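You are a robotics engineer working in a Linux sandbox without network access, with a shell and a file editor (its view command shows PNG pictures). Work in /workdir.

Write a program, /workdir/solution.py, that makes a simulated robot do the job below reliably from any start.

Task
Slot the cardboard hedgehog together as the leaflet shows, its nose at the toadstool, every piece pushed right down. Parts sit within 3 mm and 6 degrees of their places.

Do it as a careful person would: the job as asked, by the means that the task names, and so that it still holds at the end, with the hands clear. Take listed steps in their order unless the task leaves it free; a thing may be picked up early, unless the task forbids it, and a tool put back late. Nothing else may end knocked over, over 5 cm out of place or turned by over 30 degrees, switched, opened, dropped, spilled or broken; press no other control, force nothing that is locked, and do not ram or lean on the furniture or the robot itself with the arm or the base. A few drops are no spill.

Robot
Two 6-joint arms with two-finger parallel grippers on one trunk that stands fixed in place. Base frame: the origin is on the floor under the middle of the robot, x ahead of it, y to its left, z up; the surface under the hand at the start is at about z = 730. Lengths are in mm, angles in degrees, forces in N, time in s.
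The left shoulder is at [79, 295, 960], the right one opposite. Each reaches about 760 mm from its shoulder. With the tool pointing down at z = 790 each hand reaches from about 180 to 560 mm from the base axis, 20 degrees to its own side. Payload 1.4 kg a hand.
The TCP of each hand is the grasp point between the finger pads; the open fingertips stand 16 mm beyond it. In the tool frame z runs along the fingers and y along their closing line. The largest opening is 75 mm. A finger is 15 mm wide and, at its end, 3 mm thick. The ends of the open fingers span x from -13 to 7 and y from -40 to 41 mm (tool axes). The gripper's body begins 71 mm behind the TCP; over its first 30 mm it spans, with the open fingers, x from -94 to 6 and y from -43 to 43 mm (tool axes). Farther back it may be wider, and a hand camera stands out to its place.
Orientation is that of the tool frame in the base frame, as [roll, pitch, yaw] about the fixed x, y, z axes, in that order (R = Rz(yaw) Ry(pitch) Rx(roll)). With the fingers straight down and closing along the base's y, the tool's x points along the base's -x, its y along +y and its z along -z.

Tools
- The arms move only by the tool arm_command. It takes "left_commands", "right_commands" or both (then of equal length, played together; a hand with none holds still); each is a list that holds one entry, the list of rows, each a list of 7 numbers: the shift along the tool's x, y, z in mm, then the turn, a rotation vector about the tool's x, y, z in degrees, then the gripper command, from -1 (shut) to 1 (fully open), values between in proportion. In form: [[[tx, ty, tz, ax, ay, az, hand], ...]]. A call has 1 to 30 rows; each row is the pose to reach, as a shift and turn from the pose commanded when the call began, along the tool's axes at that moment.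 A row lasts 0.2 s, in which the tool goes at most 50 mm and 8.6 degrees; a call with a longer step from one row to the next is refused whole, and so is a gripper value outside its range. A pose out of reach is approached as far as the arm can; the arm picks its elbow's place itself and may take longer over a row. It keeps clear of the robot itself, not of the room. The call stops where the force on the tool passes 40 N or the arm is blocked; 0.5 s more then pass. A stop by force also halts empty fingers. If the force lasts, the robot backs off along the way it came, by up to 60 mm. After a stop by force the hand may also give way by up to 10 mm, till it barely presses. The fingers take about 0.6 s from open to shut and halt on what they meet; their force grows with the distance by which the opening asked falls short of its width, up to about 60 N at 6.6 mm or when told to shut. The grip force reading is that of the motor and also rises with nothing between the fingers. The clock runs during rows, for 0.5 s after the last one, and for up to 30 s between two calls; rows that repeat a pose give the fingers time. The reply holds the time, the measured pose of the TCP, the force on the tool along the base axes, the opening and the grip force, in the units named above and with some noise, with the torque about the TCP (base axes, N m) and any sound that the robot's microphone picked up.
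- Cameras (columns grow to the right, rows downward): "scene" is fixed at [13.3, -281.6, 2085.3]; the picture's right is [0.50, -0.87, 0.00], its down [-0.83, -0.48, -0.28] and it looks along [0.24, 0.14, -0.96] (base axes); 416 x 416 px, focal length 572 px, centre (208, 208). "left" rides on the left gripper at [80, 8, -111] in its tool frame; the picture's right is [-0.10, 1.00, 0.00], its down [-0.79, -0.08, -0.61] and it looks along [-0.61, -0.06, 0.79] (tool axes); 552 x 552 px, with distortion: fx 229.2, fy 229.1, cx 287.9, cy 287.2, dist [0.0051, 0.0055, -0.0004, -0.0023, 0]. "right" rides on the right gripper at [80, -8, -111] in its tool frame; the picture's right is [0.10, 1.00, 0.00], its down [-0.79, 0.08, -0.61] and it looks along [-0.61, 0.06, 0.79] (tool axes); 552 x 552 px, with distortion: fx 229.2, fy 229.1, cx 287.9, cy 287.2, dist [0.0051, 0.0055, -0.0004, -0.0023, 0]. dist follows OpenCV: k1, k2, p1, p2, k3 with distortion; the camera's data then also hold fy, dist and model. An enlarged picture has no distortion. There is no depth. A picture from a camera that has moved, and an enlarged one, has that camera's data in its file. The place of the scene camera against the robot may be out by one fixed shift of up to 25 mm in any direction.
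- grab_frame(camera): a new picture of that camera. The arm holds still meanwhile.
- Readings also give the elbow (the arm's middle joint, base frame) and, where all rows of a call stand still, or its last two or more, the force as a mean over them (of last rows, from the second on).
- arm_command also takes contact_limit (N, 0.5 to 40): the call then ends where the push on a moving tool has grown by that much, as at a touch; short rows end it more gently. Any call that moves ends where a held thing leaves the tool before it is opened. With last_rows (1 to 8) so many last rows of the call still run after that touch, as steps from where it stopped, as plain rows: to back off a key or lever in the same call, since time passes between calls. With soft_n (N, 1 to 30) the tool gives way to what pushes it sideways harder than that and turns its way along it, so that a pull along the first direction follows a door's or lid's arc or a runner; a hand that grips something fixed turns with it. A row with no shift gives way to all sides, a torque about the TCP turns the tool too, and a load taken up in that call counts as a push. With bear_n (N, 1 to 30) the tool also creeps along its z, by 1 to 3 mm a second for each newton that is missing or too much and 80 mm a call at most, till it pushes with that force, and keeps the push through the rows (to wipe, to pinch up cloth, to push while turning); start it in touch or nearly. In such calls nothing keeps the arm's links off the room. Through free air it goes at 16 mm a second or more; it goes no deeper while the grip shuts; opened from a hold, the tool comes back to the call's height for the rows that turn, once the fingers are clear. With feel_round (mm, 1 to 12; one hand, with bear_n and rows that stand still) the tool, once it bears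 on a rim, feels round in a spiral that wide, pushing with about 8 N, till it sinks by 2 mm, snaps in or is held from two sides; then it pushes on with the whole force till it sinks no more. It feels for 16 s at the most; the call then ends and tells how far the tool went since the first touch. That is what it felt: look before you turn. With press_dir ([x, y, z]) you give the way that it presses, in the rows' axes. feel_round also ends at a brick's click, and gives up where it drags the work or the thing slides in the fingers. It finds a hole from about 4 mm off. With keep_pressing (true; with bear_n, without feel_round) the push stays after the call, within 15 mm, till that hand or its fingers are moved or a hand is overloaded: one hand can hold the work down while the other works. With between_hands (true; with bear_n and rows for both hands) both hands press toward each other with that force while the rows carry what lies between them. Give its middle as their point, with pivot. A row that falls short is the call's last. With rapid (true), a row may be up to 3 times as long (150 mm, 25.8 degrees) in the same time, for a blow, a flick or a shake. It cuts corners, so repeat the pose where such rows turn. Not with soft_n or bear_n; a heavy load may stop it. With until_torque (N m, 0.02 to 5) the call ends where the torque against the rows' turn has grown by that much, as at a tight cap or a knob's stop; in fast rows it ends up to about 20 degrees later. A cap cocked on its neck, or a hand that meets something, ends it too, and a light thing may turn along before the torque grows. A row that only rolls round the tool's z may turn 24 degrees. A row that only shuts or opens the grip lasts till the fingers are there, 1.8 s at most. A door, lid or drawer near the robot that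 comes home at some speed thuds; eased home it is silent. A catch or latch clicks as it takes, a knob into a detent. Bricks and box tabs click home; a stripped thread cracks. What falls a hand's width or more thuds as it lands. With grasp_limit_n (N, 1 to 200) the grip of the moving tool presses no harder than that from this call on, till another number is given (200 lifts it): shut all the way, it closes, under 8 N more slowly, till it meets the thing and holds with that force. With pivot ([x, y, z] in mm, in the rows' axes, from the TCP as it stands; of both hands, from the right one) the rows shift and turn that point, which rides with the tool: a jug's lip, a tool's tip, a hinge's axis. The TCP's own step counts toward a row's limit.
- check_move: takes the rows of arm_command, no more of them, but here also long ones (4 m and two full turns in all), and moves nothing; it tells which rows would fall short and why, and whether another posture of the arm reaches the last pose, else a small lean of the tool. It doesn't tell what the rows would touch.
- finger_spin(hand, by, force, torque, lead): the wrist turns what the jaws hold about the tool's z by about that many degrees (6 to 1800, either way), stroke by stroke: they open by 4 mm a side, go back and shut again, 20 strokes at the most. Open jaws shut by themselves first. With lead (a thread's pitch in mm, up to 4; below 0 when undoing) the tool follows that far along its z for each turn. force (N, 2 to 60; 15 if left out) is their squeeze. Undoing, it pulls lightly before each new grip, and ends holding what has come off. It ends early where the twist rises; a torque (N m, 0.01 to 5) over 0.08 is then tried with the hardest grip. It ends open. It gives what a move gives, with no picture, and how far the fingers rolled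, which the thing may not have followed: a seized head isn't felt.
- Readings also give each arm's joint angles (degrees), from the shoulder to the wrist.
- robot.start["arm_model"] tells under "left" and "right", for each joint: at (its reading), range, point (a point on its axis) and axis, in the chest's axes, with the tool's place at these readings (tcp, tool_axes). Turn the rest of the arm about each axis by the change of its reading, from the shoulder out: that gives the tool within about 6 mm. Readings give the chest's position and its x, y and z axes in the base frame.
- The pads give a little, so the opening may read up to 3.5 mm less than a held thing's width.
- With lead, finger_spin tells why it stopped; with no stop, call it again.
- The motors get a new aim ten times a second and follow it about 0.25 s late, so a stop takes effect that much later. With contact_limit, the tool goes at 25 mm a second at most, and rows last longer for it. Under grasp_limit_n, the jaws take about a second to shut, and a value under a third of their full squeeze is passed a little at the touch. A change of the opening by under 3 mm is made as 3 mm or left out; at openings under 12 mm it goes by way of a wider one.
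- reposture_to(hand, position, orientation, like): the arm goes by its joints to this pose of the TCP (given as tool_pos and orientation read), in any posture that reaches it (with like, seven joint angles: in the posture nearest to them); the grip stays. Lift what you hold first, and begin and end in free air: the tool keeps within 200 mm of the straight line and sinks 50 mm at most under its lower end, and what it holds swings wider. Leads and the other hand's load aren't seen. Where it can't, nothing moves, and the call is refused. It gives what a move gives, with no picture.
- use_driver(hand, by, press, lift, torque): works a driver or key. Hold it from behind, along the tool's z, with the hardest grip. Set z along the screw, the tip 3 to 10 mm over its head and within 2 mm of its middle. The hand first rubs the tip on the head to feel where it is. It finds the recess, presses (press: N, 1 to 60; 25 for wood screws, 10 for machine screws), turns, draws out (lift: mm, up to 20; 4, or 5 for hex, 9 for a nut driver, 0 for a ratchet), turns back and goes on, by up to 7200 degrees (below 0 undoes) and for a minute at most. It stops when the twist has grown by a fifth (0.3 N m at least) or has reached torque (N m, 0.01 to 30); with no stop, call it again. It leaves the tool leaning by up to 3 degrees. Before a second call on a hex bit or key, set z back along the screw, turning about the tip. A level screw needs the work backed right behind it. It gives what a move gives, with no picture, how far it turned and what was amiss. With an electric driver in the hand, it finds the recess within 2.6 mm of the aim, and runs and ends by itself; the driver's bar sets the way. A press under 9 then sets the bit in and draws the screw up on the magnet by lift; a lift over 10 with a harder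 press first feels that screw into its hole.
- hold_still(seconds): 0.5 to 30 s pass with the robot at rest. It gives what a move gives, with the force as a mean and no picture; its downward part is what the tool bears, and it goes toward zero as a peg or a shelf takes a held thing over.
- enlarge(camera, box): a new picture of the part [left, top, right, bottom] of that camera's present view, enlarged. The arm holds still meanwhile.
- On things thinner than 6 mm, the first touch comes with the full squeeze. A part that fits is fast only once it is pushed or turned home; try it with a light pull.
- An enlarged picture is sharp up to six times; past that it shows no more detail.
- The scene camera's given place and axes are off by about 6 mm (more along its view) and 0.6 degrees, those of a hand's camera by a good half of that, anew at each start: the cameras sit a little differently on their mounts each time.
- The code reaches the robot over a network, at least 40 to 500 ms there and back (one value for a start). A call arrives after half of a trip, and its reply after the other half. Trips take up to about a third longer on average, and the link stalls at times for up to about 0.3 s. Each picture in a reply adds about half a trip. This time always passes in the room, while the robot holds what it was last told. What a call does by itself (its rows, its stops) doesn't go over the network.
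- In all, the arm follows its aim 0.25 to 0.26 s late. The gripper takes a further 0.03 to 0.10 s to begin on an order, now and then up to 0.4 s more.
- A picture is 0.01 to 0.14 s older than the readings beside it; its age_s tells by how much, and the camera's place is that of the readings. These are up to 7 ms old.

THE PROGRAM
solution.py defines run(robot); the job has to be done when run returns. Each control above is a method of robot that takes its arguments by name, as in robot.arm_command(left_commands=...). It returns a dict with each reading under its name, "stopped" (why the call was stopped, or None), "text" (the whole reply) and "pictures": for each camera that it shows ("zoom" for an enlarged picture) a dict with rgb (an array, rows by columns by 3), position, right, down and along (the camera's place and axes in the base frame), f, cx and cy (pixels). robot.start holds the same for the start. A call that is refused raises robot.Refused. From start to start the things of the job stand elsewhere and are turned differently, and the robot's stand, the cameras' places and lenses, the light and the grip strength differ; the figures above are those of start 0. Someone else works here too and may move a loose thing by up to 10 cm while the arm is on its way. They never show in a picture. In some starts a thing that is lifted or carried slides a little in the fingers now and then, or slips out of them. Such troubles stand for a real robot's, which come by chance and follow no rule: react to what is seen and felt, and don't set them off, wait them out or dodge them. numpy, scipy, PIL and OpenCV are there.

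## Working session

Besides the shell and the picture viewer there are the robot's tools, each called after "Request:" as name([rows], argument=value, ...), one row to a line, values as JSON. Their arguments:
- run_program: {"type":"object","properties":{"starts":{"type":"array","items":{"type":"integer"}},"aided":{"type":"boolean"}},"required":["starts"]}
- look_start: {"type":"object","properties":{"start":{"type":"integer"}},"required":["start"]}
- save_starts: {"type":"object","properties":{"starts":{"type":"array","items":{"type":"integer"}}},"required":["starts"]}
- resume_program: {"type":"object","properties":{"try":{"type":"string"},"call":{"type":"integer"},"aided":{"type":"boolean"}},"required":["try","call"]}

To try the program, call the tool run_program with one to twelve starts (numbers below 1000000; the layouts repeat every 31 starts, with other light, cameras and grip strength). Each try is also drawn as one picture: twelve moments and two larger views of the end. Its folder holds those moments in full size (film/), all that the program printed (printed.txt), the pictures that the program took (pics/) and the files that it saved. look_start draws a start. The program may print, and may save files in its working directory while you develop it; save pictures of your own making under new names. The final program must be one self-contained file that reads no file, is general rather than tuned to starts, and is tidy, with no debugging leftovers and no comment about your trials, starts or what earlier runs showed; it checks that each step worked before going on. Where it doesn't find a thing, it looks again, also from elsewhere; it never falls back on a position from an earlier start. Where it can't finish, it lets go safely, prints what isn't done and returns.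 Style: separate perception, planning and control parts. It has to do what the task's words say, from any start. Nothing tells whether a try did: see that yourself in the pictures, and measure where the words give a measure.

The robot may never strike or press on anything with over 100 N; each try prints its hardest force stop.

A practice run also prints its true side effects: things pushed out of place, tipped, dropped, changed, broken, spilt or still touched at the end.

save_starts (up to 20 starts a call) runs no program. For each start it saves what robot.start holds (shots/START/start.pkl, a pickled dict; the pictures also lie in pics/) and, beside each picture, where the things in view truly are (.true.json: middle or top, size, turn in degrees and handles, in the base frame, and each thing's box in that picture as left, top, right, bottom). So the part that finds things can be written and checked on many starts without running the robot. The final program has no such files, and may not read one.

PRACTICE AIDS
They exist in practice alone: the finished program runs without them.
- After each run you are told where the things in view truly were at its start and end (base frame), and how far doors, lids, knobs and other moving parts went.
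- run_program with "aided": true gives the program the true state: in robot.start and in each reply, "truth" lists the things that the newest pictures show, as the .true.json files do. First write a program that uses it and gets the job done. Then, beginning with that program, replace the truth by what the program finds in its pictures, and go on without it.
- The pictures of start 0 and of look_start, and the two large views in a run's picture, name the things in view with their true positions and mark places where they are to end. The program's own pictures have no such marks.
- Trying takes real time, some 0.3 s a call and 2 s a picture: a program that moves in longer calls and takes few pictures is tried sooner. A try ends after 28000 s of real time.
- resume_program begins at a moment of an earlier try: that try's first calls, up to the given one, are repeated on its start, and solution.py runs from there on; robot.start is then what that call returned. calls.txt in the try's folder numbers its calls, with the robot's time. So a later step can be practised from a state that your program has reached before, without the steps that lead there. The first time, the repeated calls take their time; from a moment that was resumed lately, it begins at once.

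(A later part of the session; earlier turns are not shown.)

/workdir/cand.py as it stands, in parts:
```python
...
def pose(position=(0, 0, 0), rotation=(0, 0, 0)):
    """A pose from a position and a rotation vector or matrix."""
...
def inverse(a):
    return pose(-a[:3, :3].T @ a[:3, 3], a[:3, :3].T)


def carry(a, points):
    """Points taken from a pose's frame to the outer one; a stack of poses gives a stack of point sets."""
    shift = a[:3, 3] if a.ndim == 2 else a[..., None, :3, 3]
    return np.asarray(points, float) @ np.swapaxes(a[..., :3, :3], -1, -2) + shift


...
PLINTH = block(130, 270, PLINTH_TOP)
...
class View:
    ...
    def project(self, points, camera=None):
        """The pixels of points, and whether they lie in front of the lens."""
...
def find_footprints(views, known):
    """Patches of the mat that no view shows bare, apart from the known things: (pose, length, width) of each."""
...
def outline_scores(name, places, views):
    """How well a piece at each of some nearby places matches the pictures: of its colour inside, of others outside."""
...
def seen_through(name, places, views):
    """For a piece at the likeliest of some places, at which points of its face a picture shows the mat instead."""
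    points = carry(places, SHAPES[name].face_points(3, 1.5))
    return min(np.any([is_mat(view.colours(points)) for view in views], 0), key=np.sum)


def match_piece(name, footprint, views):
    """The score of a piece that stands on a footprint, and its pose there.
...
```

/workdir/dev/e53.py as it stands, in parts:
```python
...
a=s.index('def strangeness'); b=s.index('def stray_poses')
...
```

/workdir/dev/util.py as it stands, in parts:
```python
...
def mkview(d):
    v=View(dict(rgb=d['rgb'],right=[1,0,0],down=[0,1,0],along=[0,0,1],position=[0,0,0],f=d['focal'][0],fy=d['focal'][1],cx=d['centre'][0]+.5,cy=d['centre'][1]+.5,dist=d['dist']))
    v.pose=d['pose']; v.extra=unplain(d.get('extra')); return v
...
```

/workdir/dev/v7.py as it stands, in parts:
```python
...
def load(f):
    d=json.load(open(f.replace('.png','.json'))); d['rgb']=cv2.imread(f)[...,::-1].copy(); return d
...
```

```bash
cd /workdir; cp final_v4.py solution.py; python3 dev/an.py 058; grep -n "=====\|measure flank" runs/058_start110167/log.txt | sed -n 1,24p | cut -c1-160; echo; grep -v "^     J" runs/058_start835751/log.txt | grep -vi "^look\|^fix" | sed -n 1,50p | cut -c1-220; grep -n "^def recognise" -A60 dev/c3_see.py
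```

```text
110167 unsound 0 detours 1: grip  [ 0.2  0.1  0.1  0.5 -0.2  0.2] [0.62 0.14]; grip  [ 0.2  0.1  0.1  0.4 -0.2  0.2] [0.63 0.14]; REPOST (); grip  [ 0.2  0.1  0.   0.4 -0.2  0.2] [0.59 0.19]; grip  [ 0.3  0.1 -0.   0.4 -0.2  0.2] [0.6  0.19]; grip  [ 0.2  0.1  0.1  0.5 -0.2  0.2] [0.73 0.14]; grip  [ 0.1  0.1  0.1  0.5 -0.2  0.2] [0.73 0.14]; grip  [ 0.2  0.1  0.1  0.4 -0.2  0.2] [0.6  0.19]; grip  [ 0.3  0.1  0.2  0.4 -0.2  0.1] [0.59 0.21]
835751 unsound 0 detours 2: MISHAP no nose stands on the mat ()
sits 32 [0.8 1.  0.7 0.8 0.3 0.3 1.  0.9] [0.37 0.31]
took [[0.4, 0.2, 0.5, 0.1, 0.1, 0.1], [1.3, 0.8, 1.9, 0.5, 0.3, 0.4], [1.4, 0.8, 2.0, 0.5, 0.3, 0.4]]
142:measure flank [-0.8 -0.1  0.  -0.2  0.2  0. ] [0.51] [([-0.9, 2.4, -0.1], [0.23])]
154:measure flank [ 1.   0.1 -0.1 -0.  -0.2  0.2] [0.85 0.51] []
177:measure flank [ 0.1  0.6  0.2 -0.  -0.  -0. ] [0.79 0.44] []
185:measure flank [-0.5  0.9 -0.   0.5  0.2 -0.1] [0.67] [([0.0, -2.0, 0.0], [0.0])]
197:measure flank [ 0.2  0.1  0.1  0.5 -0.2  0.2] [0.62 0.14] []
200:measure flank [ 0.2  0.1  0.1  0.4 -0.2  0.2] [0.63 0.14] []
208:measure flank [ 0.2  0.1  0.   0.4 -0.2  0.2] [0.59 0.19] []
211:measure flank [ 0.3  0.1 -0.   0.4 -0.2  0.2] [0.6  0.19] []
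219:measure flank [ 0.2  0.1  0.1  0.5 -0.2  0.2] [0.73 0.14] []
222:measure flank [ 0.1  0.1  0.1  0.5 -0.2  0.2] [0.73 0.14] []
230:measure flank [ 0.2  0.1  0.1  0.4 -0.2  0.2] [0.6  0.19] []
233:measure flank [ 0.3  0.1  0.2  0.4 -0.2  0.1] [0.59 0.21] []
276:measure flank [ 0.1  0.5  0.7  0.8  0.1 -0. ] [0.56 0.31] []

search left 20 40 ((288), (0), (1.0), (1.0)) [33.6 57.2 10.3  0.2  4.5  2.2] [36. 38. 49. 82. 98. 35.]
left look [ 0.2 -0.5  0.   0.  -0.  -0. ] doubt 3.0 0.5 288 383 1.0 0.92 [10.2  0.1 -0. ]
search right 20 40 ((279), (0), (0.9477611940298507), (1.0)) [ 1.3 -6.9  1.9 -1.6  1.  -3.8] [31. 23. 73. 73. 98. 32.]
right look [-0.2  0.3 -0.2  0.  -0.   0. ] doubt 3.0 0.3 279 393 0.95 0.92 [10.2  0.3 -0. ]
left look [-0.3  1.2  0.1  0.6 -0.1  0. ] doubt 9.8 4.1 265 671 0.99 0.84 [10.1  0.2 -0. ]
left look [-1.7  3.9 -2.2 -0.4 -0.  -0.2] doubt 10.8 3.2 288 375 1.0 0.68 [10.   0.2 -0. ]
left look [ 2.2 -0.4  1.2 -0.1  0.1  0.1] doubt 7.3 2.3 287 522 1.0 0.82 [10.   0.2 -0. ]
left look [ 1.7  0.5 -0.2 -0.2 -0.   0.2] doubt 5.7 1.7 280 519 1.0 0.79 [10.   0.3 -0. ]
left look [-0.7 -1.6 -1.6 -0.1 -0.2 -0.2] doubt 5.6 2.7 285 373 1.0 0.81 [10.   0.4 -0. ]
right look [ 0.2  0.6  0.5 -0.5 -0.2 -0.1] doubt 7.7 2.4 256 713 0.95 0.91 [10.1  0.3  0. ]
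right look [-0.7 -3.9 -2.9  0.1  0.   0.3] doubt 13.6 3.8 286 350 0.99 0.76 [10.1  0.3  0. ]
right look [ 1.5 -0.5  1.5  0.3  0.  -0.1] doubt 7.7 2.1 281 487 1.0 0.82 [10.1  0.4 -0. ]
right look [ 1.  -0.1  0.7  0.1  0.1  0. ] doubt 5.8 1.1 288 487 1.0 0.81 [10.1  0.3 -0. ]
right look [-0.4  0.5 -0.3  0.1 -0.1 -0.1] doubt 5.6 0.8 251 317 1.0 0.78 [10.1  0.1 -0. ]
survey 10 15 [('apple', [-140, -310, 180]), ('leg arch', [26, -310, -180]), ('brown rib', [-140, -265, 180]), ('yellow rib', [-140, -220, 0]), ('orange rib', [26, -220, 180]), ('red rib', [-140, -175, 0]), ('flank', [-12
left look [ 0.1  1.5  1.5  0.1  0.1 -0.1] doubt 7.5 2.4 280 468 1.0 0.8 [10.1  0.1 -0. ]
left look [-0.2 -1.1 -0.3  0.1  0.2  0. ] doubt 8.3 1.6 279 156 1.0 0.69 [10.   0.1  0. ]
left look [ 0.2  0.6  0.3 -0.2 -0.1 -0. ] doubt 6.1 0.8 288 504 1.0 0.79 [10.   0.1  0. ]
left look [-0.1 -0.6 -0.8 -0.1 -0.1  0. ] doubt 4.9 0.9 288 429 1.0 0.76 [ 9.9  0.3 -0. ]
left look [ 0.5 -0.1 -0.6 -0.1  0.1  0.1] doubt 5.5 0.8 262 277 0.99 0.8 [10.   0.5 -0. ]
right look [-0.1 -0.3  0.1 -0.2  0.1  0.1] doubt 7.4 1.2 279 448 1.0 0.78 [10.1  0.4  0. ]
right look [ 1.3 -1.1 -1.4  0.1  0.2  0.2] doubt 7.8 2.4 275 106 1.0 0.65 [10.1  0.5 -0. ]
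right look [-0.3  0.5  1.   0.  -0.1 -0. ] doubt 6.4 1.4 288 488 1.0 0.84 [10.1  0.4 -0. ]
right look [-0.1  0.1 -0.1  0.  -0.1 -0.1] doubt 5.2 0.4 288 409 1.0 0.79 [10.1  0.2  0. ]
right look [ 0.2  0.2  0.3 -0.   0.1 -0.1] doubt 5.0 0.3 233 217 1.0 0.74 [10.1  0.   0. ]
survey 20 15 [('apple', [-140, -310, 180]), ('leg arch', [25, -310, -180]), ('brown rib', [-140, -265, -180]), ('yellow rib', [-140, -220, 0]), ('orange rib', [26, -220, 180]), ('red rib', [-140, -175, -180]), ('flank', 
left look [ 0.4  0.   1.1  0.4 -0.  -0. ] doubt 7.8 2.2 267 609 0.98 0.86 [10.   0.2 -0. ]
left look [-1.2 -0.1 -2.1  0.  -0.1 -0.2] doubt 6.0 1.9 288 195 1.0 0.56 [10.   0.2 -0. ]
left look [ 0.6  0.4  1.1 -0.1  0.1  0. ] doubt 5.2 1.0 287 468 0.99 0.77 [10.   0.2 -0. ]
left look [ 0.3 -0.2  0.1 -0.2  0.1  0. ] doubt 4.0 1.1 288 518 1.0 0.81 [10.   0.2 -0. ]
left look [ 0.  -0.6 -0.5  0.1 -0.1  0.1] doubt 4.4 0.5 288 400 1.0 0.77 [10.   0.4 -0. ]
right look [-0.5 -0.6 -0.7 -0.2 -0.1  0.1] doubt 7.9 1.5 284 387 1.0 0.79 [10.1  0.4 -0. ]
right look [-0.8  0.9 -2.  -0.1 -0.1  0.1] doubt 7.3 1.9 288 195 1.0 0.62 [10.1  0.3 -0. ]
right look [ 0.7 -0.5  1.7  0.2  0.  -0.1] doubt 5.4 1.8 288 460 1.0 0.83 [10.1  0.3 -0. ]
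right look [ 0.2  0.   0.5  0.1  0.  -0. ] doubt 4.2 0.5 288 493 1.0 0.85 [10.1  0.3 -0. ]
right look [-0.2  0.4 -0.5 -0.1 -0.1 -0.1] doubt 4.4 0.5 282 376 1.0 0.79 [10.1  0.2  0. ]
survey 30 15 [('apple', [-140, -310, 180]), ('leg arch', [25, -310, -180]), ('brown rib', [-140, -265, -180]), ('yellow rib', [-140, -220, -180]), ('orange rib', [26, -220, 180]), ('red rib', [-140, -175, -180]), ('flank
left look [ 1.3  0.3  0.8  0.1 -0.  -0.2] doubt 6.1 1.7 249 615 1.0 0.9 [10.1  0.2 -0. ]
fingers [ 0.77 -5.67  3.77 -0.12 -0.35 -0.25] 0.9941860465116279
right look [ 1.6 -0.2  0.2 -0.   0.2  0.1] doubt 6.7 0.6 241 646 1.0 0.92 [10.2  0.3  0. ]
fingers [-0.18 -1.    5.01  0.01 -0.08  0.03] 0.9418604651162791
CK 0 call 88
post right [-67. -86. 223.] [ 0.34  0.59 -0.73] [ 20. -12. 123.  31.  63. -33.]
right look [ 0.1 -1.6  0.5 -0.6 -0.2 -0.1] doubt 10.9 3.9 260 231 1.0 0.87 [10.2  0.2  0. ]
left look [ 0.5 -0.9 -0.2 -0.2  0.2  0. ] doubt 6.8 1.9 55 298 1.0 0.87 [10.2  0.3  0. ]
measure leg arch [ 0.6  0.3 -0.   0.2  0.   0.2] [0.66] []
left look [ 0.2 -0.8 -0.1 -0.  -0.   0.1] doubt 3.6 0.8 27 270 1.0 0.88 [10.2  0.3  0. ]
left look [-0.   0.6  0.1 -0.   0.  -0. ] doubt 3.1 0.4 21 250 1.0 0.82 [10.2  0.3  0. ]
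took [ 0.6 -0.7 -1.1  0.4 -0.1 -0.1] 4.0 [-0.6, -0.3, 1.5]
right look [-0.3  0.1 -0.4  0.1 -0.   0.1] doubt 3.0 0.8 228 266 1.0 0.8 [10.2  0.4  0. ]
465:def recognise(names, sights, known, last_seen):
466-    """Finds the named pieces standing on the mat, apart from the known things; gives (name, pose) of each,
467-    and the footprints left over. In doubt a piece is where it was last seen. Its holder tells most exactly
468-    how it stands."""
469-    views = [view for view, _ in sights]
470-    footprints = find_footprints(views, known) if views else []
471-    table = [{name: match_piece(name, footprint, views) for name in set(names)} for footprint in footprints]
472-    scores = np.array([[row[name][0] for name in names] for row in table]).reshape(-1, len(names))
473-    stayed = np.array([[any(seen == name and same_spot(place, row[name][1]) for seen, place in last_seen)
474-                        for name in names] for row in table]).reshape(scores.shape)
475-    pairs = zip(*linear_sum_assignment(scores * (1 + 2 * stayed), maximize=True))
476-    rough = [(names[k], table[i][names[k]][1]) for i, k in pairs if scores[i, k] > 0.12]
477-    found = []
478-    for name, place in rough:
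479-        things = known + [(SHAPES[n], p) for n, p in rough] + [(HOLDERS[n], p) for n, p in rough if p is not place]
480-        spread = [1.5, 1, 0.1, 0.1, 0.1, min(1.5, 60 / HOLDERS[name].high[0])]
481-        blocked_sights = [(view, things + hands) for view, hands in sights]
482-        found.append((name, locate_piece(HOLDERS[name], blocked_sights, place, spread)[0]))
483-    return found, [spot for spot in footprints if not any(same_spot(spot[0], place) for _, place in found)]
484-
485-
486-def tinge(colours):
487-    """Colours without their brightness."""
488-    return colours / (np.sum(colours, -1, keepdims=True) + 20)
489-
490-
491-def strangeness(name, view, things, hands, plinth):
492-    """For the lines of sight to a lattice on the mat and around it: positive where a stray piece may show,
493-    negative where the mat, the plinth or the grey room does, and 0 where the picture doesn't tell.
494-    Unless it hides the mat or the plinth, a stray tells only by a vivid colour."""
495-    eye, grid = view.pose[:3, 3], lattice(*SEARCHED, 2.5, 0)
496-    points = grid.reshape(-1, 3)
497-    colours = view.colours(points)
498-    on_top = carry(inverse(plinth), points + (eye - points) * PLINTH_TOP / eye[2])
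499-    on_plinth = (np.abs(on_top[:, :2]) < PLINTH.high[:2] - 3).all(1)
500-    on_mat = ((points[:, :2] > MAT[0]) & (points[:, :2] < MAT[1])).all(1)
501-    expected = on_plinth | (on_mat & unblocked(eye, points, [(PLINTH, plinth)], 2.5))
502-    expected &= unblocked(eye, points, things, 2.5)
503-    pale = colours.min(1) > np.maximum(0.85 * colours.max(1), 110)
504-    bare = np.where(on_plinth, is_plinth(colours), np.where(on_mat, is_mat(colours), pale))
505-    palette = tinge(np.array([COLOURS[name], *COLOURS.values(), *BACKDROP_COLOURS]))
506-    alike = (np.linalg.norm(tinge(colours)[:, None] - palette, axis=-1).argmin(1) == 0) & (name not in DRAB)
507-    rivals = [thing for thing in things if thing[0] is SHAPES[name]]
508-    evidence = np.where(bare, -1.5, expected | alike) * (colours.any(1) & unblocked(eye, points, rivals + hands, 2.5))
509-    return np.pad(np.float32(evidence).reshape(grid.shape[:2]), 1)
510-
511-
512-def stray_poses(name, sights, things, plinth):
513-    """Rough poses in which a piece covers much of what is strange in the pictures, the best first.
514-    They come from a hundred random searches in ever finer steps."""
515-    shape, eyes = SHAPES[name], np.float32([view.pose[:3, 3] for view, _ in sights])
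516-    images = [strangeness(name, view, things, hands, plinth) for view, hands in sights]
517-    body = shape.face_points(np.sqrt(len(shape.face_points(1, 0)) / 70), 0.5)
518-    middle, random = body.mean(0), np.random.default_rng(0)
519-
520-    def evidence(points):
521-        return [read_at(image, (eye[:2] + (points[..., :2] - eye[:2]) * eye[2] / (eye[2] - points[..., 2:])
522-                                - SEARCHED[0]) / 2.5 + 1) for eye, image in zip(eyes, images)]
523-
524-    def scores(centres, turns):
525-        turns, rays = turns.as_matrix(), eyes[:, None] - centres
```

```bash
cd /workdir; grep "^survey" runs/058_start835751/log.txt | cut -c1-20; grep "^survey" runs/058_start835751/log.txt | sed -n '1p;4p' | cut -c1-900; grep -n "^def find_footprints" -B32 -A75 dev/c3_see.py | sed -n 1,125p; python3 - <<'E'
import glob,re,numpy as np
rows=[]
for f in glob.glob('/workdir/runs/0[345]*/log.txt'):
    L=[l for l in open(f).read().split('\n') if not l.startswith('     J')]
    for i,l in enumerate(L):
        m=re.match(r'measure ([a-z ]+) \[([^\]]*)\] \[([^\]]*)\] (.*)',l)
        if m and not L[i+1].startswith('SITS'):
            s=np.array(m[3].split(),float)
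            if len(s)==2 and not(s[0]>0.35 and s[1]>0.2): print(f.split('/')[-2],m[1],m[2],s)
E
```

```text
survey 10 15 [('appl
survey 20 15 [('appl
survey 30 15 [('appl
survey 10 4 [('apple
survey 10 15 [('apple', [-140, -310, 180]), ('leg arch', [26, -310, -180]), ('brown rib', [-140, -265, 180]), ('yellow rib', [-140, -220, 0]), ('orange rib', [26, -220, 180]), ('red rib', [-140, -175, 0]), ('flank', [-125, 0, 90]), ('flank', [-180, 0, 90]), ('brown rib', [-140, 175, 0]), ('orange rib', [26, 175, -180]), ('yellow rib', [26, 220, -180]), ('red rib', [-140, 265, 180]), ('ears', [25, 265, 180]), ('leg arch', [26, 310, 180]), ('toadstool', [-140, 310, 180])]
survey 10 4 [('apple', [-140, -311, 180]), ('nose', [26, -175, -180]), ('ears', [25, 265, 180]), ('toadstool', [-140, 310, -179])]
367-            distance = np.linalg.norm(eye - middle[:3, 3])
368-            to_pixels = view.focal[0] / distance
369-            slant = abs(eye[1]) / distance
370-            expected.append(0)
371-            for (points, directions), is_face in zip(piece_edges(slab, eye, max(1.5, 3 / to_pixels)), (True, False)):
372-                width = 2 * slab.half * np.sqrt(1 - slant ** 2) if not is_face else 30 * slant
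373-                if width * to_pixels < 4 or (not is_face and reach > 4 and slant > 0.3):
374-                    continue
375-                world, along = carry(place, points), directions @ place[:3, :3].T
376-                free = unblocked(view.pose[:3, 3], world, blockers, 1.0)
377-                colour = material_colour(view, world[free], along[free], min(width / 2, max(3.0, reach)) * to_pixels)
378-                if colour is None:
379-                    continue
380-                pixels = max(2.0, (reach if slant > 0.3 else min(reach, 2.2)) * to_pixels)
381-                probes = Probes(view, world[free], along[free], pixels, along=1)
382-                found, strength = probes.borders(colour, 0.45 if is_face else 0.15)
383-                good = strength > 0.06
384-                expected[-1] += len(good)
385-                weight = 1 / max(0.4, pixels / 5, 0.15 * to_pixels)
386-                seen.append((view, points[free][probes.index][good], found[good], weight * probes.normal[good], number))
387-        if sum(len(s[1]) for s in seen) < 10:
388-            return guess, [0.0] * len(sights)
389-        step, r, _ = robust_fit(
390-            lambda s: np.concatenate([((view.project(carry(placed(s), points))[0] - found) * normal).sum(1)
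391-                                      for view, points, found, normal, _ in seen]),
392-            6, 1.0, np.array(spread, float), step)
393-    source = np.concatenate([np.full(len(s[1]), s[4]) for s in seen])
394-    shares = [np.sum(np.abs(r[source == k]) < 2) / max(count, 10) for k, count in enumerate(expected)]
395-    LOG.last = seen, r
396-    return placed(step), shares
397-
398-
399:def find_footprints(views, known):
400-    """Patches of the mat that no view shows bare, apart from the known things: (pose, length, width) of each."""
401-    points = lattice((-300, -420), (180, 420), 1, 10)
402-    bare = np.zeros(points.shape[:2], bool)
403-    for view in views:
404-        colours = view.colours(points)
405-        mat_colour = np.median(colours[is_mat(colours)], axis=0)
406-        bare |= is_mat(colours) & (likeness(colours, mat_colour, 0.08) > 0.9)
407-    bare = cv2.morphologyEx(bare.astype(np.uint8), cv2.MORPH_OPEN, np.ones((3, 3)))
408-    _, labels, sizes, _ = cv2.connectedComponentsWithStats(bare)
409-    mat = np.zeros_like(bare)
410-    cv2.fillConvexPoly(mat, cv2.convexHull(cv2.findNonZero((bare * (sizes[labels, 4] > 3000)).astype(np.uint8))), 1)
411-    covered = cv2.morphologyEx(cv2.erode(mat, np.ones((9, 9))) & ~bare, cv2.MORPH_OPEN, np.ones((7, 7)))
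412-    return [(place, length, width) for place, length, width in patches(covered, points)
413-            if 12 < length < 290 and 8 < width < 50
414-            and all(slab.distance(carry(inverse(at), raised(place, 6)[:3, 3])) > 3 for slab, at in known)]
415-
416-
417-def outline_scores(name, places, views):
418-    """How well a piece at each of some nearby places matches the pictures: of its colour inside, of others outside."""
419-    shape = SHAPES[name]
420-    points, directions = loop_samples(np.insert(shape.outline, 1, 0, axis=1), 4, 1.5)
421-    outward = np.cross(directions, (0, -1, 0))
422-    usable = points[:, 2] > 0.55 * shape.high[2]
423-    usable &= (shape.beside(points - 2.5 * outward) < -1.5) & (shape.beside(points + 3 * outward) > 2)
424-    points, outward = points[usable], outward[usable]
425-    scores = []
426-    for view in views:
427-        eye = carry(inverse(places[len(places) // 2]), view.pose[:3, 3])
428-        if abs(eye[1]) < 0.15 * np.linalg.norm(eye):
429-            continue
430-        near = np.array([0, np.sign(eye[1]) * shape.half, 0])
431-        beyond = np.where(((eye - points) * outward).sum(1, keepdims=True) > 0, -near, near)
432-        inside, outside = (view.colours(carry(places, part), sharp=True)
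433-                           for part in (points + near - 2.5 * outward, points + beyond + 3 * outward))
434-        colour = np.median(inside, axis=1, keepdims=True)
435-        match = (likeness(inside, colour, 0.3) * (1 - likeness(outside, colour, 0.3)) * outside.any(-1)).mean(1)
436-        scores.append(match * likeness(colour[:, 0], np.array(COLOURS[name]), 0.15))
437-    return np.sort(scores + [np.zeros(len(places))] * 3, axis=0)[-3:].mean(0)
438-
439-
440-def seen_through(name, places, views):
441-    """For a piece at the likeliest of some places, at which points of its face a picture shows the mat instead."""
442-    points = carry(places, SHAPES[name].face_points(3, 1.5))
443-    return min(np.any([is_mat(view.colours(points)) for view in views], 0), key=np.sum)
444-
445-
446-def match_piece(name, footprint, views):
447-    """The score of a piece that stands on a footprint, and its pose there.
448-    The wrong way round, or in a holder that is empty, it would hide mat that the pictures show bare."""
449-    place, length, width = footprint
450-    left, right = SHAPES[name].low[0], SHAPES[name].high[0]
451-    if abs(length - (right - left)) > 35:
452-        return 0, place
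453-    ways = []
454-    for yaw in range(0, 180 if left == -right else 360, 180 if length > 1.5 * width else 90):
455-        standing = place @ pose(rotation=(0, 0, yaw)) @ pose((-(left + right) / 2, 0, 0))
456-        nearby = np.array([standing @ pose((x, y, 0)) for x in range(-8, 9, 2) for y in (-2, 0, 2)])
457-        scores = outline_scores(name, nearby, views)
458-        if left != -right:  # The footprint of a lopsided piece misses its middle.
459-            standing = nearby[scores.argmax() // 3 * 3 + 1]
460-        bare = seen_through(name, nearby, views)
461-        ways.append((scores.max() * np.exp(-bare.sum() / 20), scores.max() * (bare.mean() < 0.25), standing))
462-    return max(ways, key=lambda way: way[0])[1:]
463-
464-
465-def recognise(names, sights, known, last_seen):
466-    """Finds the named pieces standing on the mat, apart from the known things; gives (name, pose) of each,
467-    and the footprints left over. In doubt a piece is where it was last seen. Its holder tells most exactly
468-    how it stands."""
469-    views = [view for view, _ in sights]
470-    footprints = find_footprints(views, known) if views else []
471-    table = [{name: match_piece(name, footprint, views) for name in set(names)} for footprint in footprints]
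472-    scores = np.array([[row[name][0] for name in names] for row in table]).reshape(-1, len(names))
473-    stayed = np.array([[any(seen == name and same_spot(place, row[name][1]) for seen, place in last_seen)
474-                        for name in names] for row in table]).reshape(scores.shape)
052_start170803 yellow rib   5.1  -3.1  -3.3 -10.7  -0.7  -8.2 [0.78 0.07]
058_start110167 flank  0.2  0.1  0.1  0.5 -0.2  0.2 [0.62 0.14]
058_start110167 flank  0.2  0.1  0.1  0.4 -0.2  0.2 [0.63 0.14]
058_start110167 flank  0.2  0.1  0.   0.4 -0.2  0.2 [0.59 0.19]
058_start110167 flank  0.3  0.1 -0.   0.4 -0.2  0.2 [0.6  0.19]
058_start110167 flank  0.2  0.1  0.1  0.5 -0.2  0.2 [0.73 0.14]
058_start110167 flank  0.1  0.1  0.1  0.5 -0.2  0.2 [0.73 0.14]
058_start110167 flank  0.2  0.1  0.1  0.4 -0.2  0.2 [0.6  0.19]
033_start303 flank 10.5  0.2  0.2  0.5 -0.1  0.1 [0.23 0.53]
034_start424 flank  0.4  0.7  0.2  0.3 -0.6  0.2 [0.58 0.06]
034_start424 flank  0.5  0.6  0.2  0.4 -0.6  0.2 [0.56 0.12]
```

```bash
cd /workdir; cat dev/h.py; ls dev | tr '\n' ' '; ls runs/058_start835751
```

```text
import pickle, glob, os, time, sys
np.set_printoptions(suppress=True,linewidth=170)
class Tap:
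    def __init__(s,robot,n=0): s.r=robot; s.n=n; s.start=robot.start; s.Refused=robot.Refused
    def __getattr__(s,name):
        if name.startswith('__') or name=='r': raise AttributeError(name)
        f=getattr(s.r,name)
        def g(**k):
            s.n+=1
            return f(**k)
        return g
    def __getstate__(s): return dict(n=s.n)
def checkpoint(name,tap,state):
    import copyreg
    for c in list(globals().values()):
        if isinstance(c,type) and c.__module__==Tap.__module__: pass
    class P(pickle.Pickler):
        def persistent_id(self,o):
            if isinstance(o,type) and globals().get(o.__name__) is o: return ('cls',o.__name__)
            if isinstance(o,Slab):
                for k,v in SHAPES.items():
                    if v is o: return ('shape',k)
    P(open(f'ck_{name}.pkl','wb')).dump((tap,state)); LOG('CK',name,'call',tap.n)
def restore(robot,path):
    class U(pickle.Unpickler):
        def persistent_load(self,p): return globals()[p[1]] if p[0]=='cls' else SHAPES[p[1]]
    tap,state=U(open(path,'rb')).load(); tap.r=robot; tap.start=robot.start; tap.Refused=robot.Refused
    return tap,state
OUT={}
def keep(name,v,extra=None):
    OUT[name]=dict(rgb=np.clip(v.rgb,0,255).astype(np.uint8),pose=v.pose,focal=v.focal,centre=v.centre,dist=v.distortion,extra=extra)
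def plain(o):
    if isinstance(o,Slab): return ('slab',o.outline,o.half*2)
    if isinstance(o,dict): return {k:plain(v) for k,v in o.items()}
    if isinstance(o,(list,tuple)): return [plain(v) for v in o]
    return o
def dump(): pickle.dump(plain(OUT),open('out.pkl','wb'))
View0={}
def watch(o,point,size):
    px=View0[o.side].project(np.array(point))[0]; h=size*229/np.linalg.norm(point-View0[o.side].pose[:3,3])/2
    return o.zoom([px[0]-h,px[1]-h,px[0]+h,px[1]+h])
KP=np.radians([80,80,80,10,10,10])*1000
def give(a,q,hand,point,force):
    tool,J=a.chain.forward(q)
    M=np.cross(np.asarray(point)-hand[:3,3],force)
    return (np.degrees(J[:3].T@np.asarray(force,float))+J[3:].T@M)/KP
_LF=[]
def LOG(*a):
    if not _LF: _LF.append(open('log.txt','w'))
    print(*[str(x).replace('np.int64','').replace('np.float64','') for x in a],file=_LF[0],flush=True)
G.pkl _core.py an.py b2.py b3.py ba.py ba1.py bad.py bad2.py base0.py bl.py bl2.py c1_geom.py c2_kit.py c3_see.py c4_plan.py c5_arm.py c6_build.py c7_run.py camlib.py cases catch.py ck.py cs.py d1.py d2.py d3.py d3h.py d4.py d5.py d6.py d7.py drops.py dry.py dry2.py dry3.py dry4.py dry5.py drysum.py e40.py e41.py e42.py e43.py e44.py e45.py e46.py e47.py e48.py e49.py e50.py e51.py e52.py e53.py e54.py e55.py e56.py e57.py e58.py e59.py ed.py ev.pkl ev.py evv.py f1.py f2.py f3.py f4.py f5.py f6.py f7.py faces.py fitm.py fp.pkl fp.py g1.py g2.py gaps.py h.py hand.py hand2.py hand3.py hv.py ic.py id1.py id2.py kin.py mk.sh mkcases.py mont.py nr.py old_arm.py p5.py p6.py pics.py pl.py pl2.py pl3.py pl4.py r42.py r43.py r44.py r6.sh reach.py res.sh s1.py s1.txt s2.py s2.txt show.py sits.py sl.py st.py stray.pkl stray.py stray0123.pkl stray4567.pkl strip.py t1.py t2.py t3.py t4.py t5.py t6.py t7.py t_shapes.py util.py v1.py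 v2.py v3.py v4.py v5.py v6.py v7.py v8.py w1.py calls.txt
ck_0.pkl
ck_1.pkl
ck_10.pkl
ck_11.pkl
ck_12.pkl
ck_13.pkl
ck_14.pkl
ck_15.pkl
ck_2.pkl
ck_3.pkl
ck_4.pkl
ck_5.pkl
ck_6.pkl
ck_7.pkl
ck_8.pkl
ck_9.pkl
film
film.png
log.txt
out.pkl
pics
printed.txt
solution.py
```

```bash
cd /workdir; grep -n "keep(" dev/c*.py; cat dev/fp.py | head -40; cat dev/ck.py | head -20; python3 -c "
import pickle; d=pickle.load(open('runs/058_start835751/out.pkl','rb')); print(list(d)[:60])"
```

```text
dev/c6_build.py:33:            keep(f'bad{len(OUT):03d}',view,(guess,doubt,scene.plinth,scene.plinth_spread,scene.on_mat() + self.hands()))
dev/c6_build.py:130:            for k,(v,bl) in enumerate(sights): keep(f'ov_{len(OUT):03d}',v,(scene.plinth,bl))
dev/c6_build.py:160:        for k,(v,bl) in enumerate(sights): keep(f'{len(OUT):03d}_{piece.name}',v,(piece.name,piece.pose,before,spread,bl))
from util import *
import multiprocessing as mp; cv2.setNumThreads(0)
un=lambda l:[(Slab(o,t),p) for (_,o,t),p in l]
def one(a):
    run,which=a
    O=pickle.load(open(run+'/out.pkl','rb')); ks=[k for k in O if k.startswith('ov_')]
    ks=ks[:10] if which==0 else ks[-10:]
    views=[mkview(O[k]) for k in ks]; plinth=O[ks[0]]['extra'][0]
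    known=[(PLINTH,plinth)]
    if which: known+=[(SHAPES[s.name],plinth@s.pose) for st in LEAFLET for s in st][:12]
    fps=find_footprints(views,known); out=[]
    for f in fps:
        best=[]
        for name in SHAPES:
            sc,pl=match_piece(name,f,views)
            if sc>0.1:
                nearby=np.array([pl@pose((x,y,0)) for x in range(-8,9,2) for y in (-2,0,2)])
                n=seen_through(name,nearby,views).min()
                best.append((round(float(sc),2),name,int(n),len(SHAPES[name].face_points(3,1.5))))
        out.append(((inverse(plinth)@f[0])[:2,3].round().tolist(),sorted(best)[::-1][:2]))
    return run,which,out
if __name__=='__main__':
    jobs=[('/workdir/runs/051_start880220',1)]+[(r,0) for r in sorted(glob.glob('/workdir/runs/044_*')+glob.glob('/workdir/runs/051_*')+glob.glob('/workdir/runs/040_*'))]
    with mp.Pool(2) as P: R=P.map(one,jobs,1)
    pickle.dump(R,open('fp.pkl','wb'))
    for o in R[0][2]: print(o)
    from collections import defaultdict
    D=defaultdict(list)
    for run,w,out in R[1:]:
        for p,b in out:
            if b: D[b[0][1]].append((b[0][2],b[0][0]))
    for n,v in D.items(): print(n,len(SHAPES[n].face_points(3,1.5)),len(v),sorted(x[0] for x in v)[-8:],sorted(x[1] for x in v)[:4])
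from util import *
import _core
class Tap:
    def __setstate__(s,d): s.__dict__.update(d)
def loadck(path):
    class U(pickle.Unpickler):
        def persistent_load(self,p): return (Tap if p[1].startswith('Tap') else getattr(_core,p[1])) if p[0]=='cls' else SHAPES[p[1]]
    return U(open(path,'rb')).load()[1]
def lastck(run): return loadck(max(glob.glob(run+'/ck_*.pkl'),key=lambda f:int(f.split('_')[-1][:-4])))
def allsightings(run):
    out={0:{},1:{}}
    for f in glob.glob(run+'/ck_*.pkl'):
        b=loadck(f)
        for k,a in enumerate(b.arms):
            for q,c in a.calibration.sightings: out[k][tuple(np.round(q/4).astype(int))]=(q,c)
    return b,[list(o.values()) for o in out.values()]
['ov_000', 'ov_001', 'ov_002', 'ov_003', 'ov_004', 'ov_005', 'ov_006', 'ov_007', 'ov_008', 'ov_009', 'ov_010', 'ov_011', 'ov_012', 'ov_013', 'ov_014', 'ov_015', 'ov_016', 'ov_017', 'ov_018', 'ov_019', 'ov_020', 'ov_021', 'ov_022', 'ov_023', 'ov_024', 'ov_025', 'ov_026', 'ov_027', 'ov_028', 'ov_029', 'ov_030', 'ov_031', 'ov_032', 'ov_033', 'ov_034', 'ov_035', 'ov_036', 'ov_037', 'ov_038', 'ov_039', 'ov_040', 'ov_041', 'ov_042', 'ov_043', 'ov_044', 'ov_045', 'ov_046', 'ov_047', 'ov_048', 'ov_049', 'ov_050', 'ov_051', 'ov_052', 'ov_053', 'ov_054', 'ov_055', 'ov_056', 'ov_057', 'ov_058', 'ov_059']
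```

```bash
cd /workdir/dev; cat util.py | head -20; cat > nose1.py <<'E'
from util import *
O=pickle.load(open('/workdir/runs/058_start835751/out.pkl','rb')); ks=[k for k in O if k.startswith('ov_')]
print(len(ks))
for sel in (ks[:10],ks[10:30],ks[30:60]):
    views=[mkview(O[k]) for k in sel]; plinth=O[sel[0]]['extra'][0]
    fps=find_footprints(views,[(PLINTH,plinth)])
    print(len(fps))
    for f in fps:
        p=(inverse(plinth)@f[0])[:2,3].round()
        if abs(p[0]-26)<20 and abs(p[1]+175)<20:
            print(p,f[1:],)
            sc,pl=match_piece('nose',f,views)
            nearby=np.array([pl@pose((x,y,0)) for x in range(-8,9,2) for y in (-2,0,2)])
            print(sc,outline_scores('nose',nearby,views).max(),seen_through('nose',nearby,views).mean())
            best=nearby[outline_scores('nose',nearby,views).argmax()]
views=[mkview(O[k]) for k in ks[:10]]
ims=[]
for v in views:
    px=v.project(carry(plinth,[(26,-175,15)]))[0][0]
    if 30<px[0]<520 and 30<px[1]<520:
        im=cv2.getRectSubPix(np.clip(v.rgb,0,255).astype(np.uint8),(80,80),tuple(map(float,px)))
        ims.append(cv2.resize(im[...,::-1],(240,240),interpolation=cv2.INTER_CUBIC))
while len(ims)%5: ims.append(ims[0]*0)
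cv2.imwrite('/workdir/a.png',np.vstack([np.hstack(ims[k:k+5]) for k in range(0,len(ims),5)]))
E
PYTHONPATH=. python3 nose1.py
```

```text
import glob, pickle, sys, os, json
import numpy as np, cv2
np.set_printoptions(suppress=True,linewidth=170)
src=''.join(open(f).read() for f in sorted(glob.glob('/workdir/dev/c[0-9]_*.py')))
open('/workdir/dev/_core.py','w').write(src)
sys.path.insert(0,'/workdir/dev')
from _core import *
def unplain(o):
    if isinstance(o,(tuple,list)):
        if len(o)==3 and isinstance(o[0],str) and o[0]=='slab': return Slab(o[1],o[2])
        return [unplain(v) for v in o]
    return o
def LOG(*a): pass
import _core; _core.LOG=LOG
def mkview(d):
    v=View(dict(rgb=d['rgb'],right=[1,0,0],down=[0,1,0],along=[0,0,1],position=[0,0,0],f=d['focal'][0],fy=d['focal'][1],cx=d['centre'][0]+.5,cy=d['centre'][1]+.5,dist=d['dist']))
    v.pose=d['pose']; v.extra=unplain(d.get('extra')); return v
def save(path,im): cv2.imwrite(path,np.ascontiguousarray(np.clip(im,0,255).astype(np.uint8)[...,::-1]))
def rect(v,T,u0,u1,v0,v1,res,axes=(0,2),off=0,gain=1.5,du=10):
    a,b=np.meshgrid(u0+(np.arange(int((u1-u0)/res))+.5)*res,v1-(np.arange(int((v1-v0)/res))+.5)*res)Traceback (most recent call last):
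  File "/workdir/dev/nose1.py", line 1, in <module>
    from util import *
  File "/workdir/dev/util.py", line 2, in <module>
    import numpy as np, cv2
ModuleNotFoundError: No module named 'cv2'
```

View /workdir/a.png

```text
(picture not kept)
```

```bash
cd /workdir/dev; python3 nose1.py
```

```text
70
16
[  25. -175.] (43.0, 21.0)
0.0 0.6377671903276364 0.28440366972477066
16
[  25. -175.] (43.0, 21.0)
0.0 0.6501495744929526 0.3119266055045872
16
[  25. -175.] (43.0, 21.0)
0.0 0.6736103262934616 0.3211009174311927
```

View /workdir/a.png

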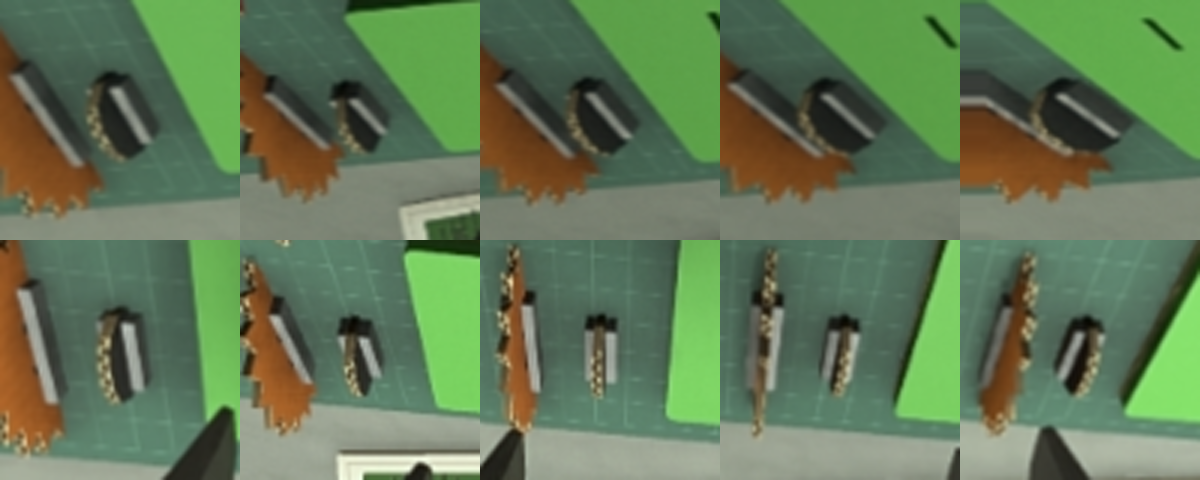

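```bash
cd /workdir/dev; grep -n "^def is_mat" -A10 c3_see.py; grep -n "^def likeness" -A10 c3_see.py; grep -n "^COLOURS" -A6 c2_kit.py c3_see.py; grep -n "is_mat\|seen_through" c*.py
```

```text
137:def is_mat(rgb):
138-    red, green, blue = np.moveaxis(rgb, -1, 0)
139-    return (green > 1.1 * red) & (blue > 0.85 * red) & (green < 1.6 * blue) & (green > 20)
140-
141-
142-def is_ground(rgb):
143-    return is_plinth(rgb) | is_mat(rgb)
144-
145-
146-Fix = namedtuple("Fix", "camera plinth spread rim_count grid_count rim_agreement grid_agreement")
147-
112:def likeness(colours, colour, shading):
113-    """From 1 for the same material down to 0."""
114-    return np.exp(-0.5 * (colour_size(np.log((colours + 15) / (colour + 15)), shading) / 0.16) ** 2)
115-
116-
117-def robust_fit(residuals, count, scale, spread, start=None, rounds=5):
118-    """Gauss-Newton with a Cauchy loss of the given scale, held to zero by priors of the given spread.
119-    Gives the parameters, the residuals and the parameters' covariance."""
120-    x = np.zeros(count) if start is None else np.array(start, float)
121-    prior = np.diag(1 / np.square(spread)) if np.ndim(spread) == 1 else np.linalg.inv(spread)
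122-    r = residuals(x)
c2_kit.py:91:COLOURS = {"leg arch": (119, 102, 73), "flank": (92, 84, 62), "brown rib": (66, 50, 35), "red rib": (96, 36, 29),
c2_kit.py-92-           "orange rib": (123, 71, 29), "yellow rib": (93, 75, 23), "nose": (40, 40, 37), "ears": (102, 65, 68),
c2_kit.py-93-           "toadstool": (100, 48, 41), "apple": (41, 66, 34)}
c2_kit.py-94-DRAB = ("leg arch", "flank", "brown rib", "nose", "toadstool")  # Other things have colours much like theirs.
c2_kit.py-95-
c2_kit.py-96-PLINTH = block(130, 270, PLINTH_TOP)
c2_kit.py-97-PLINTH_COLOUR = (102, 172, 82)
c3_see.py:137:def is_mat(rgb):
c3_see.py:143:    return is_plinth(rgb) | is_mat(rgb)
c3_see.py:177:    evidence = is_plinth(colours).astype(np.float32) - is_mat(colours)
c3_see.py:199:    on_mat = cv2.erode(is_mat(view.colours(points)).astype(np.uint8), np.ones((15, 15)))
c3_see.py:234:        on_mat = np.all([is_mat(read_at(view.smooth, found + k * lines.normal)) for k in (-2, 2)], 0)
c3_see.py:405:        mat_colour = np.median(colours[is_mat(colours)], axis=0)
c3_see.py:406:        bare |= is_mat(colours) & (likeness(colours, mat_colour, 0.08) > 0.9)
c3_see.py:440:def seen_through(name, places, views):
c3_see.py:443:    return min(np.any([is_mat(view.colours(points)) for view in views], 0), key=np.sum)
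c3_see.py:460:        bare = seen_through(name, nearby, views)
c3_see.py:504:    bare = np.where(on_plinth, is_plinth(colours), np.where(on_mat, is_mat(colours), pale))
```

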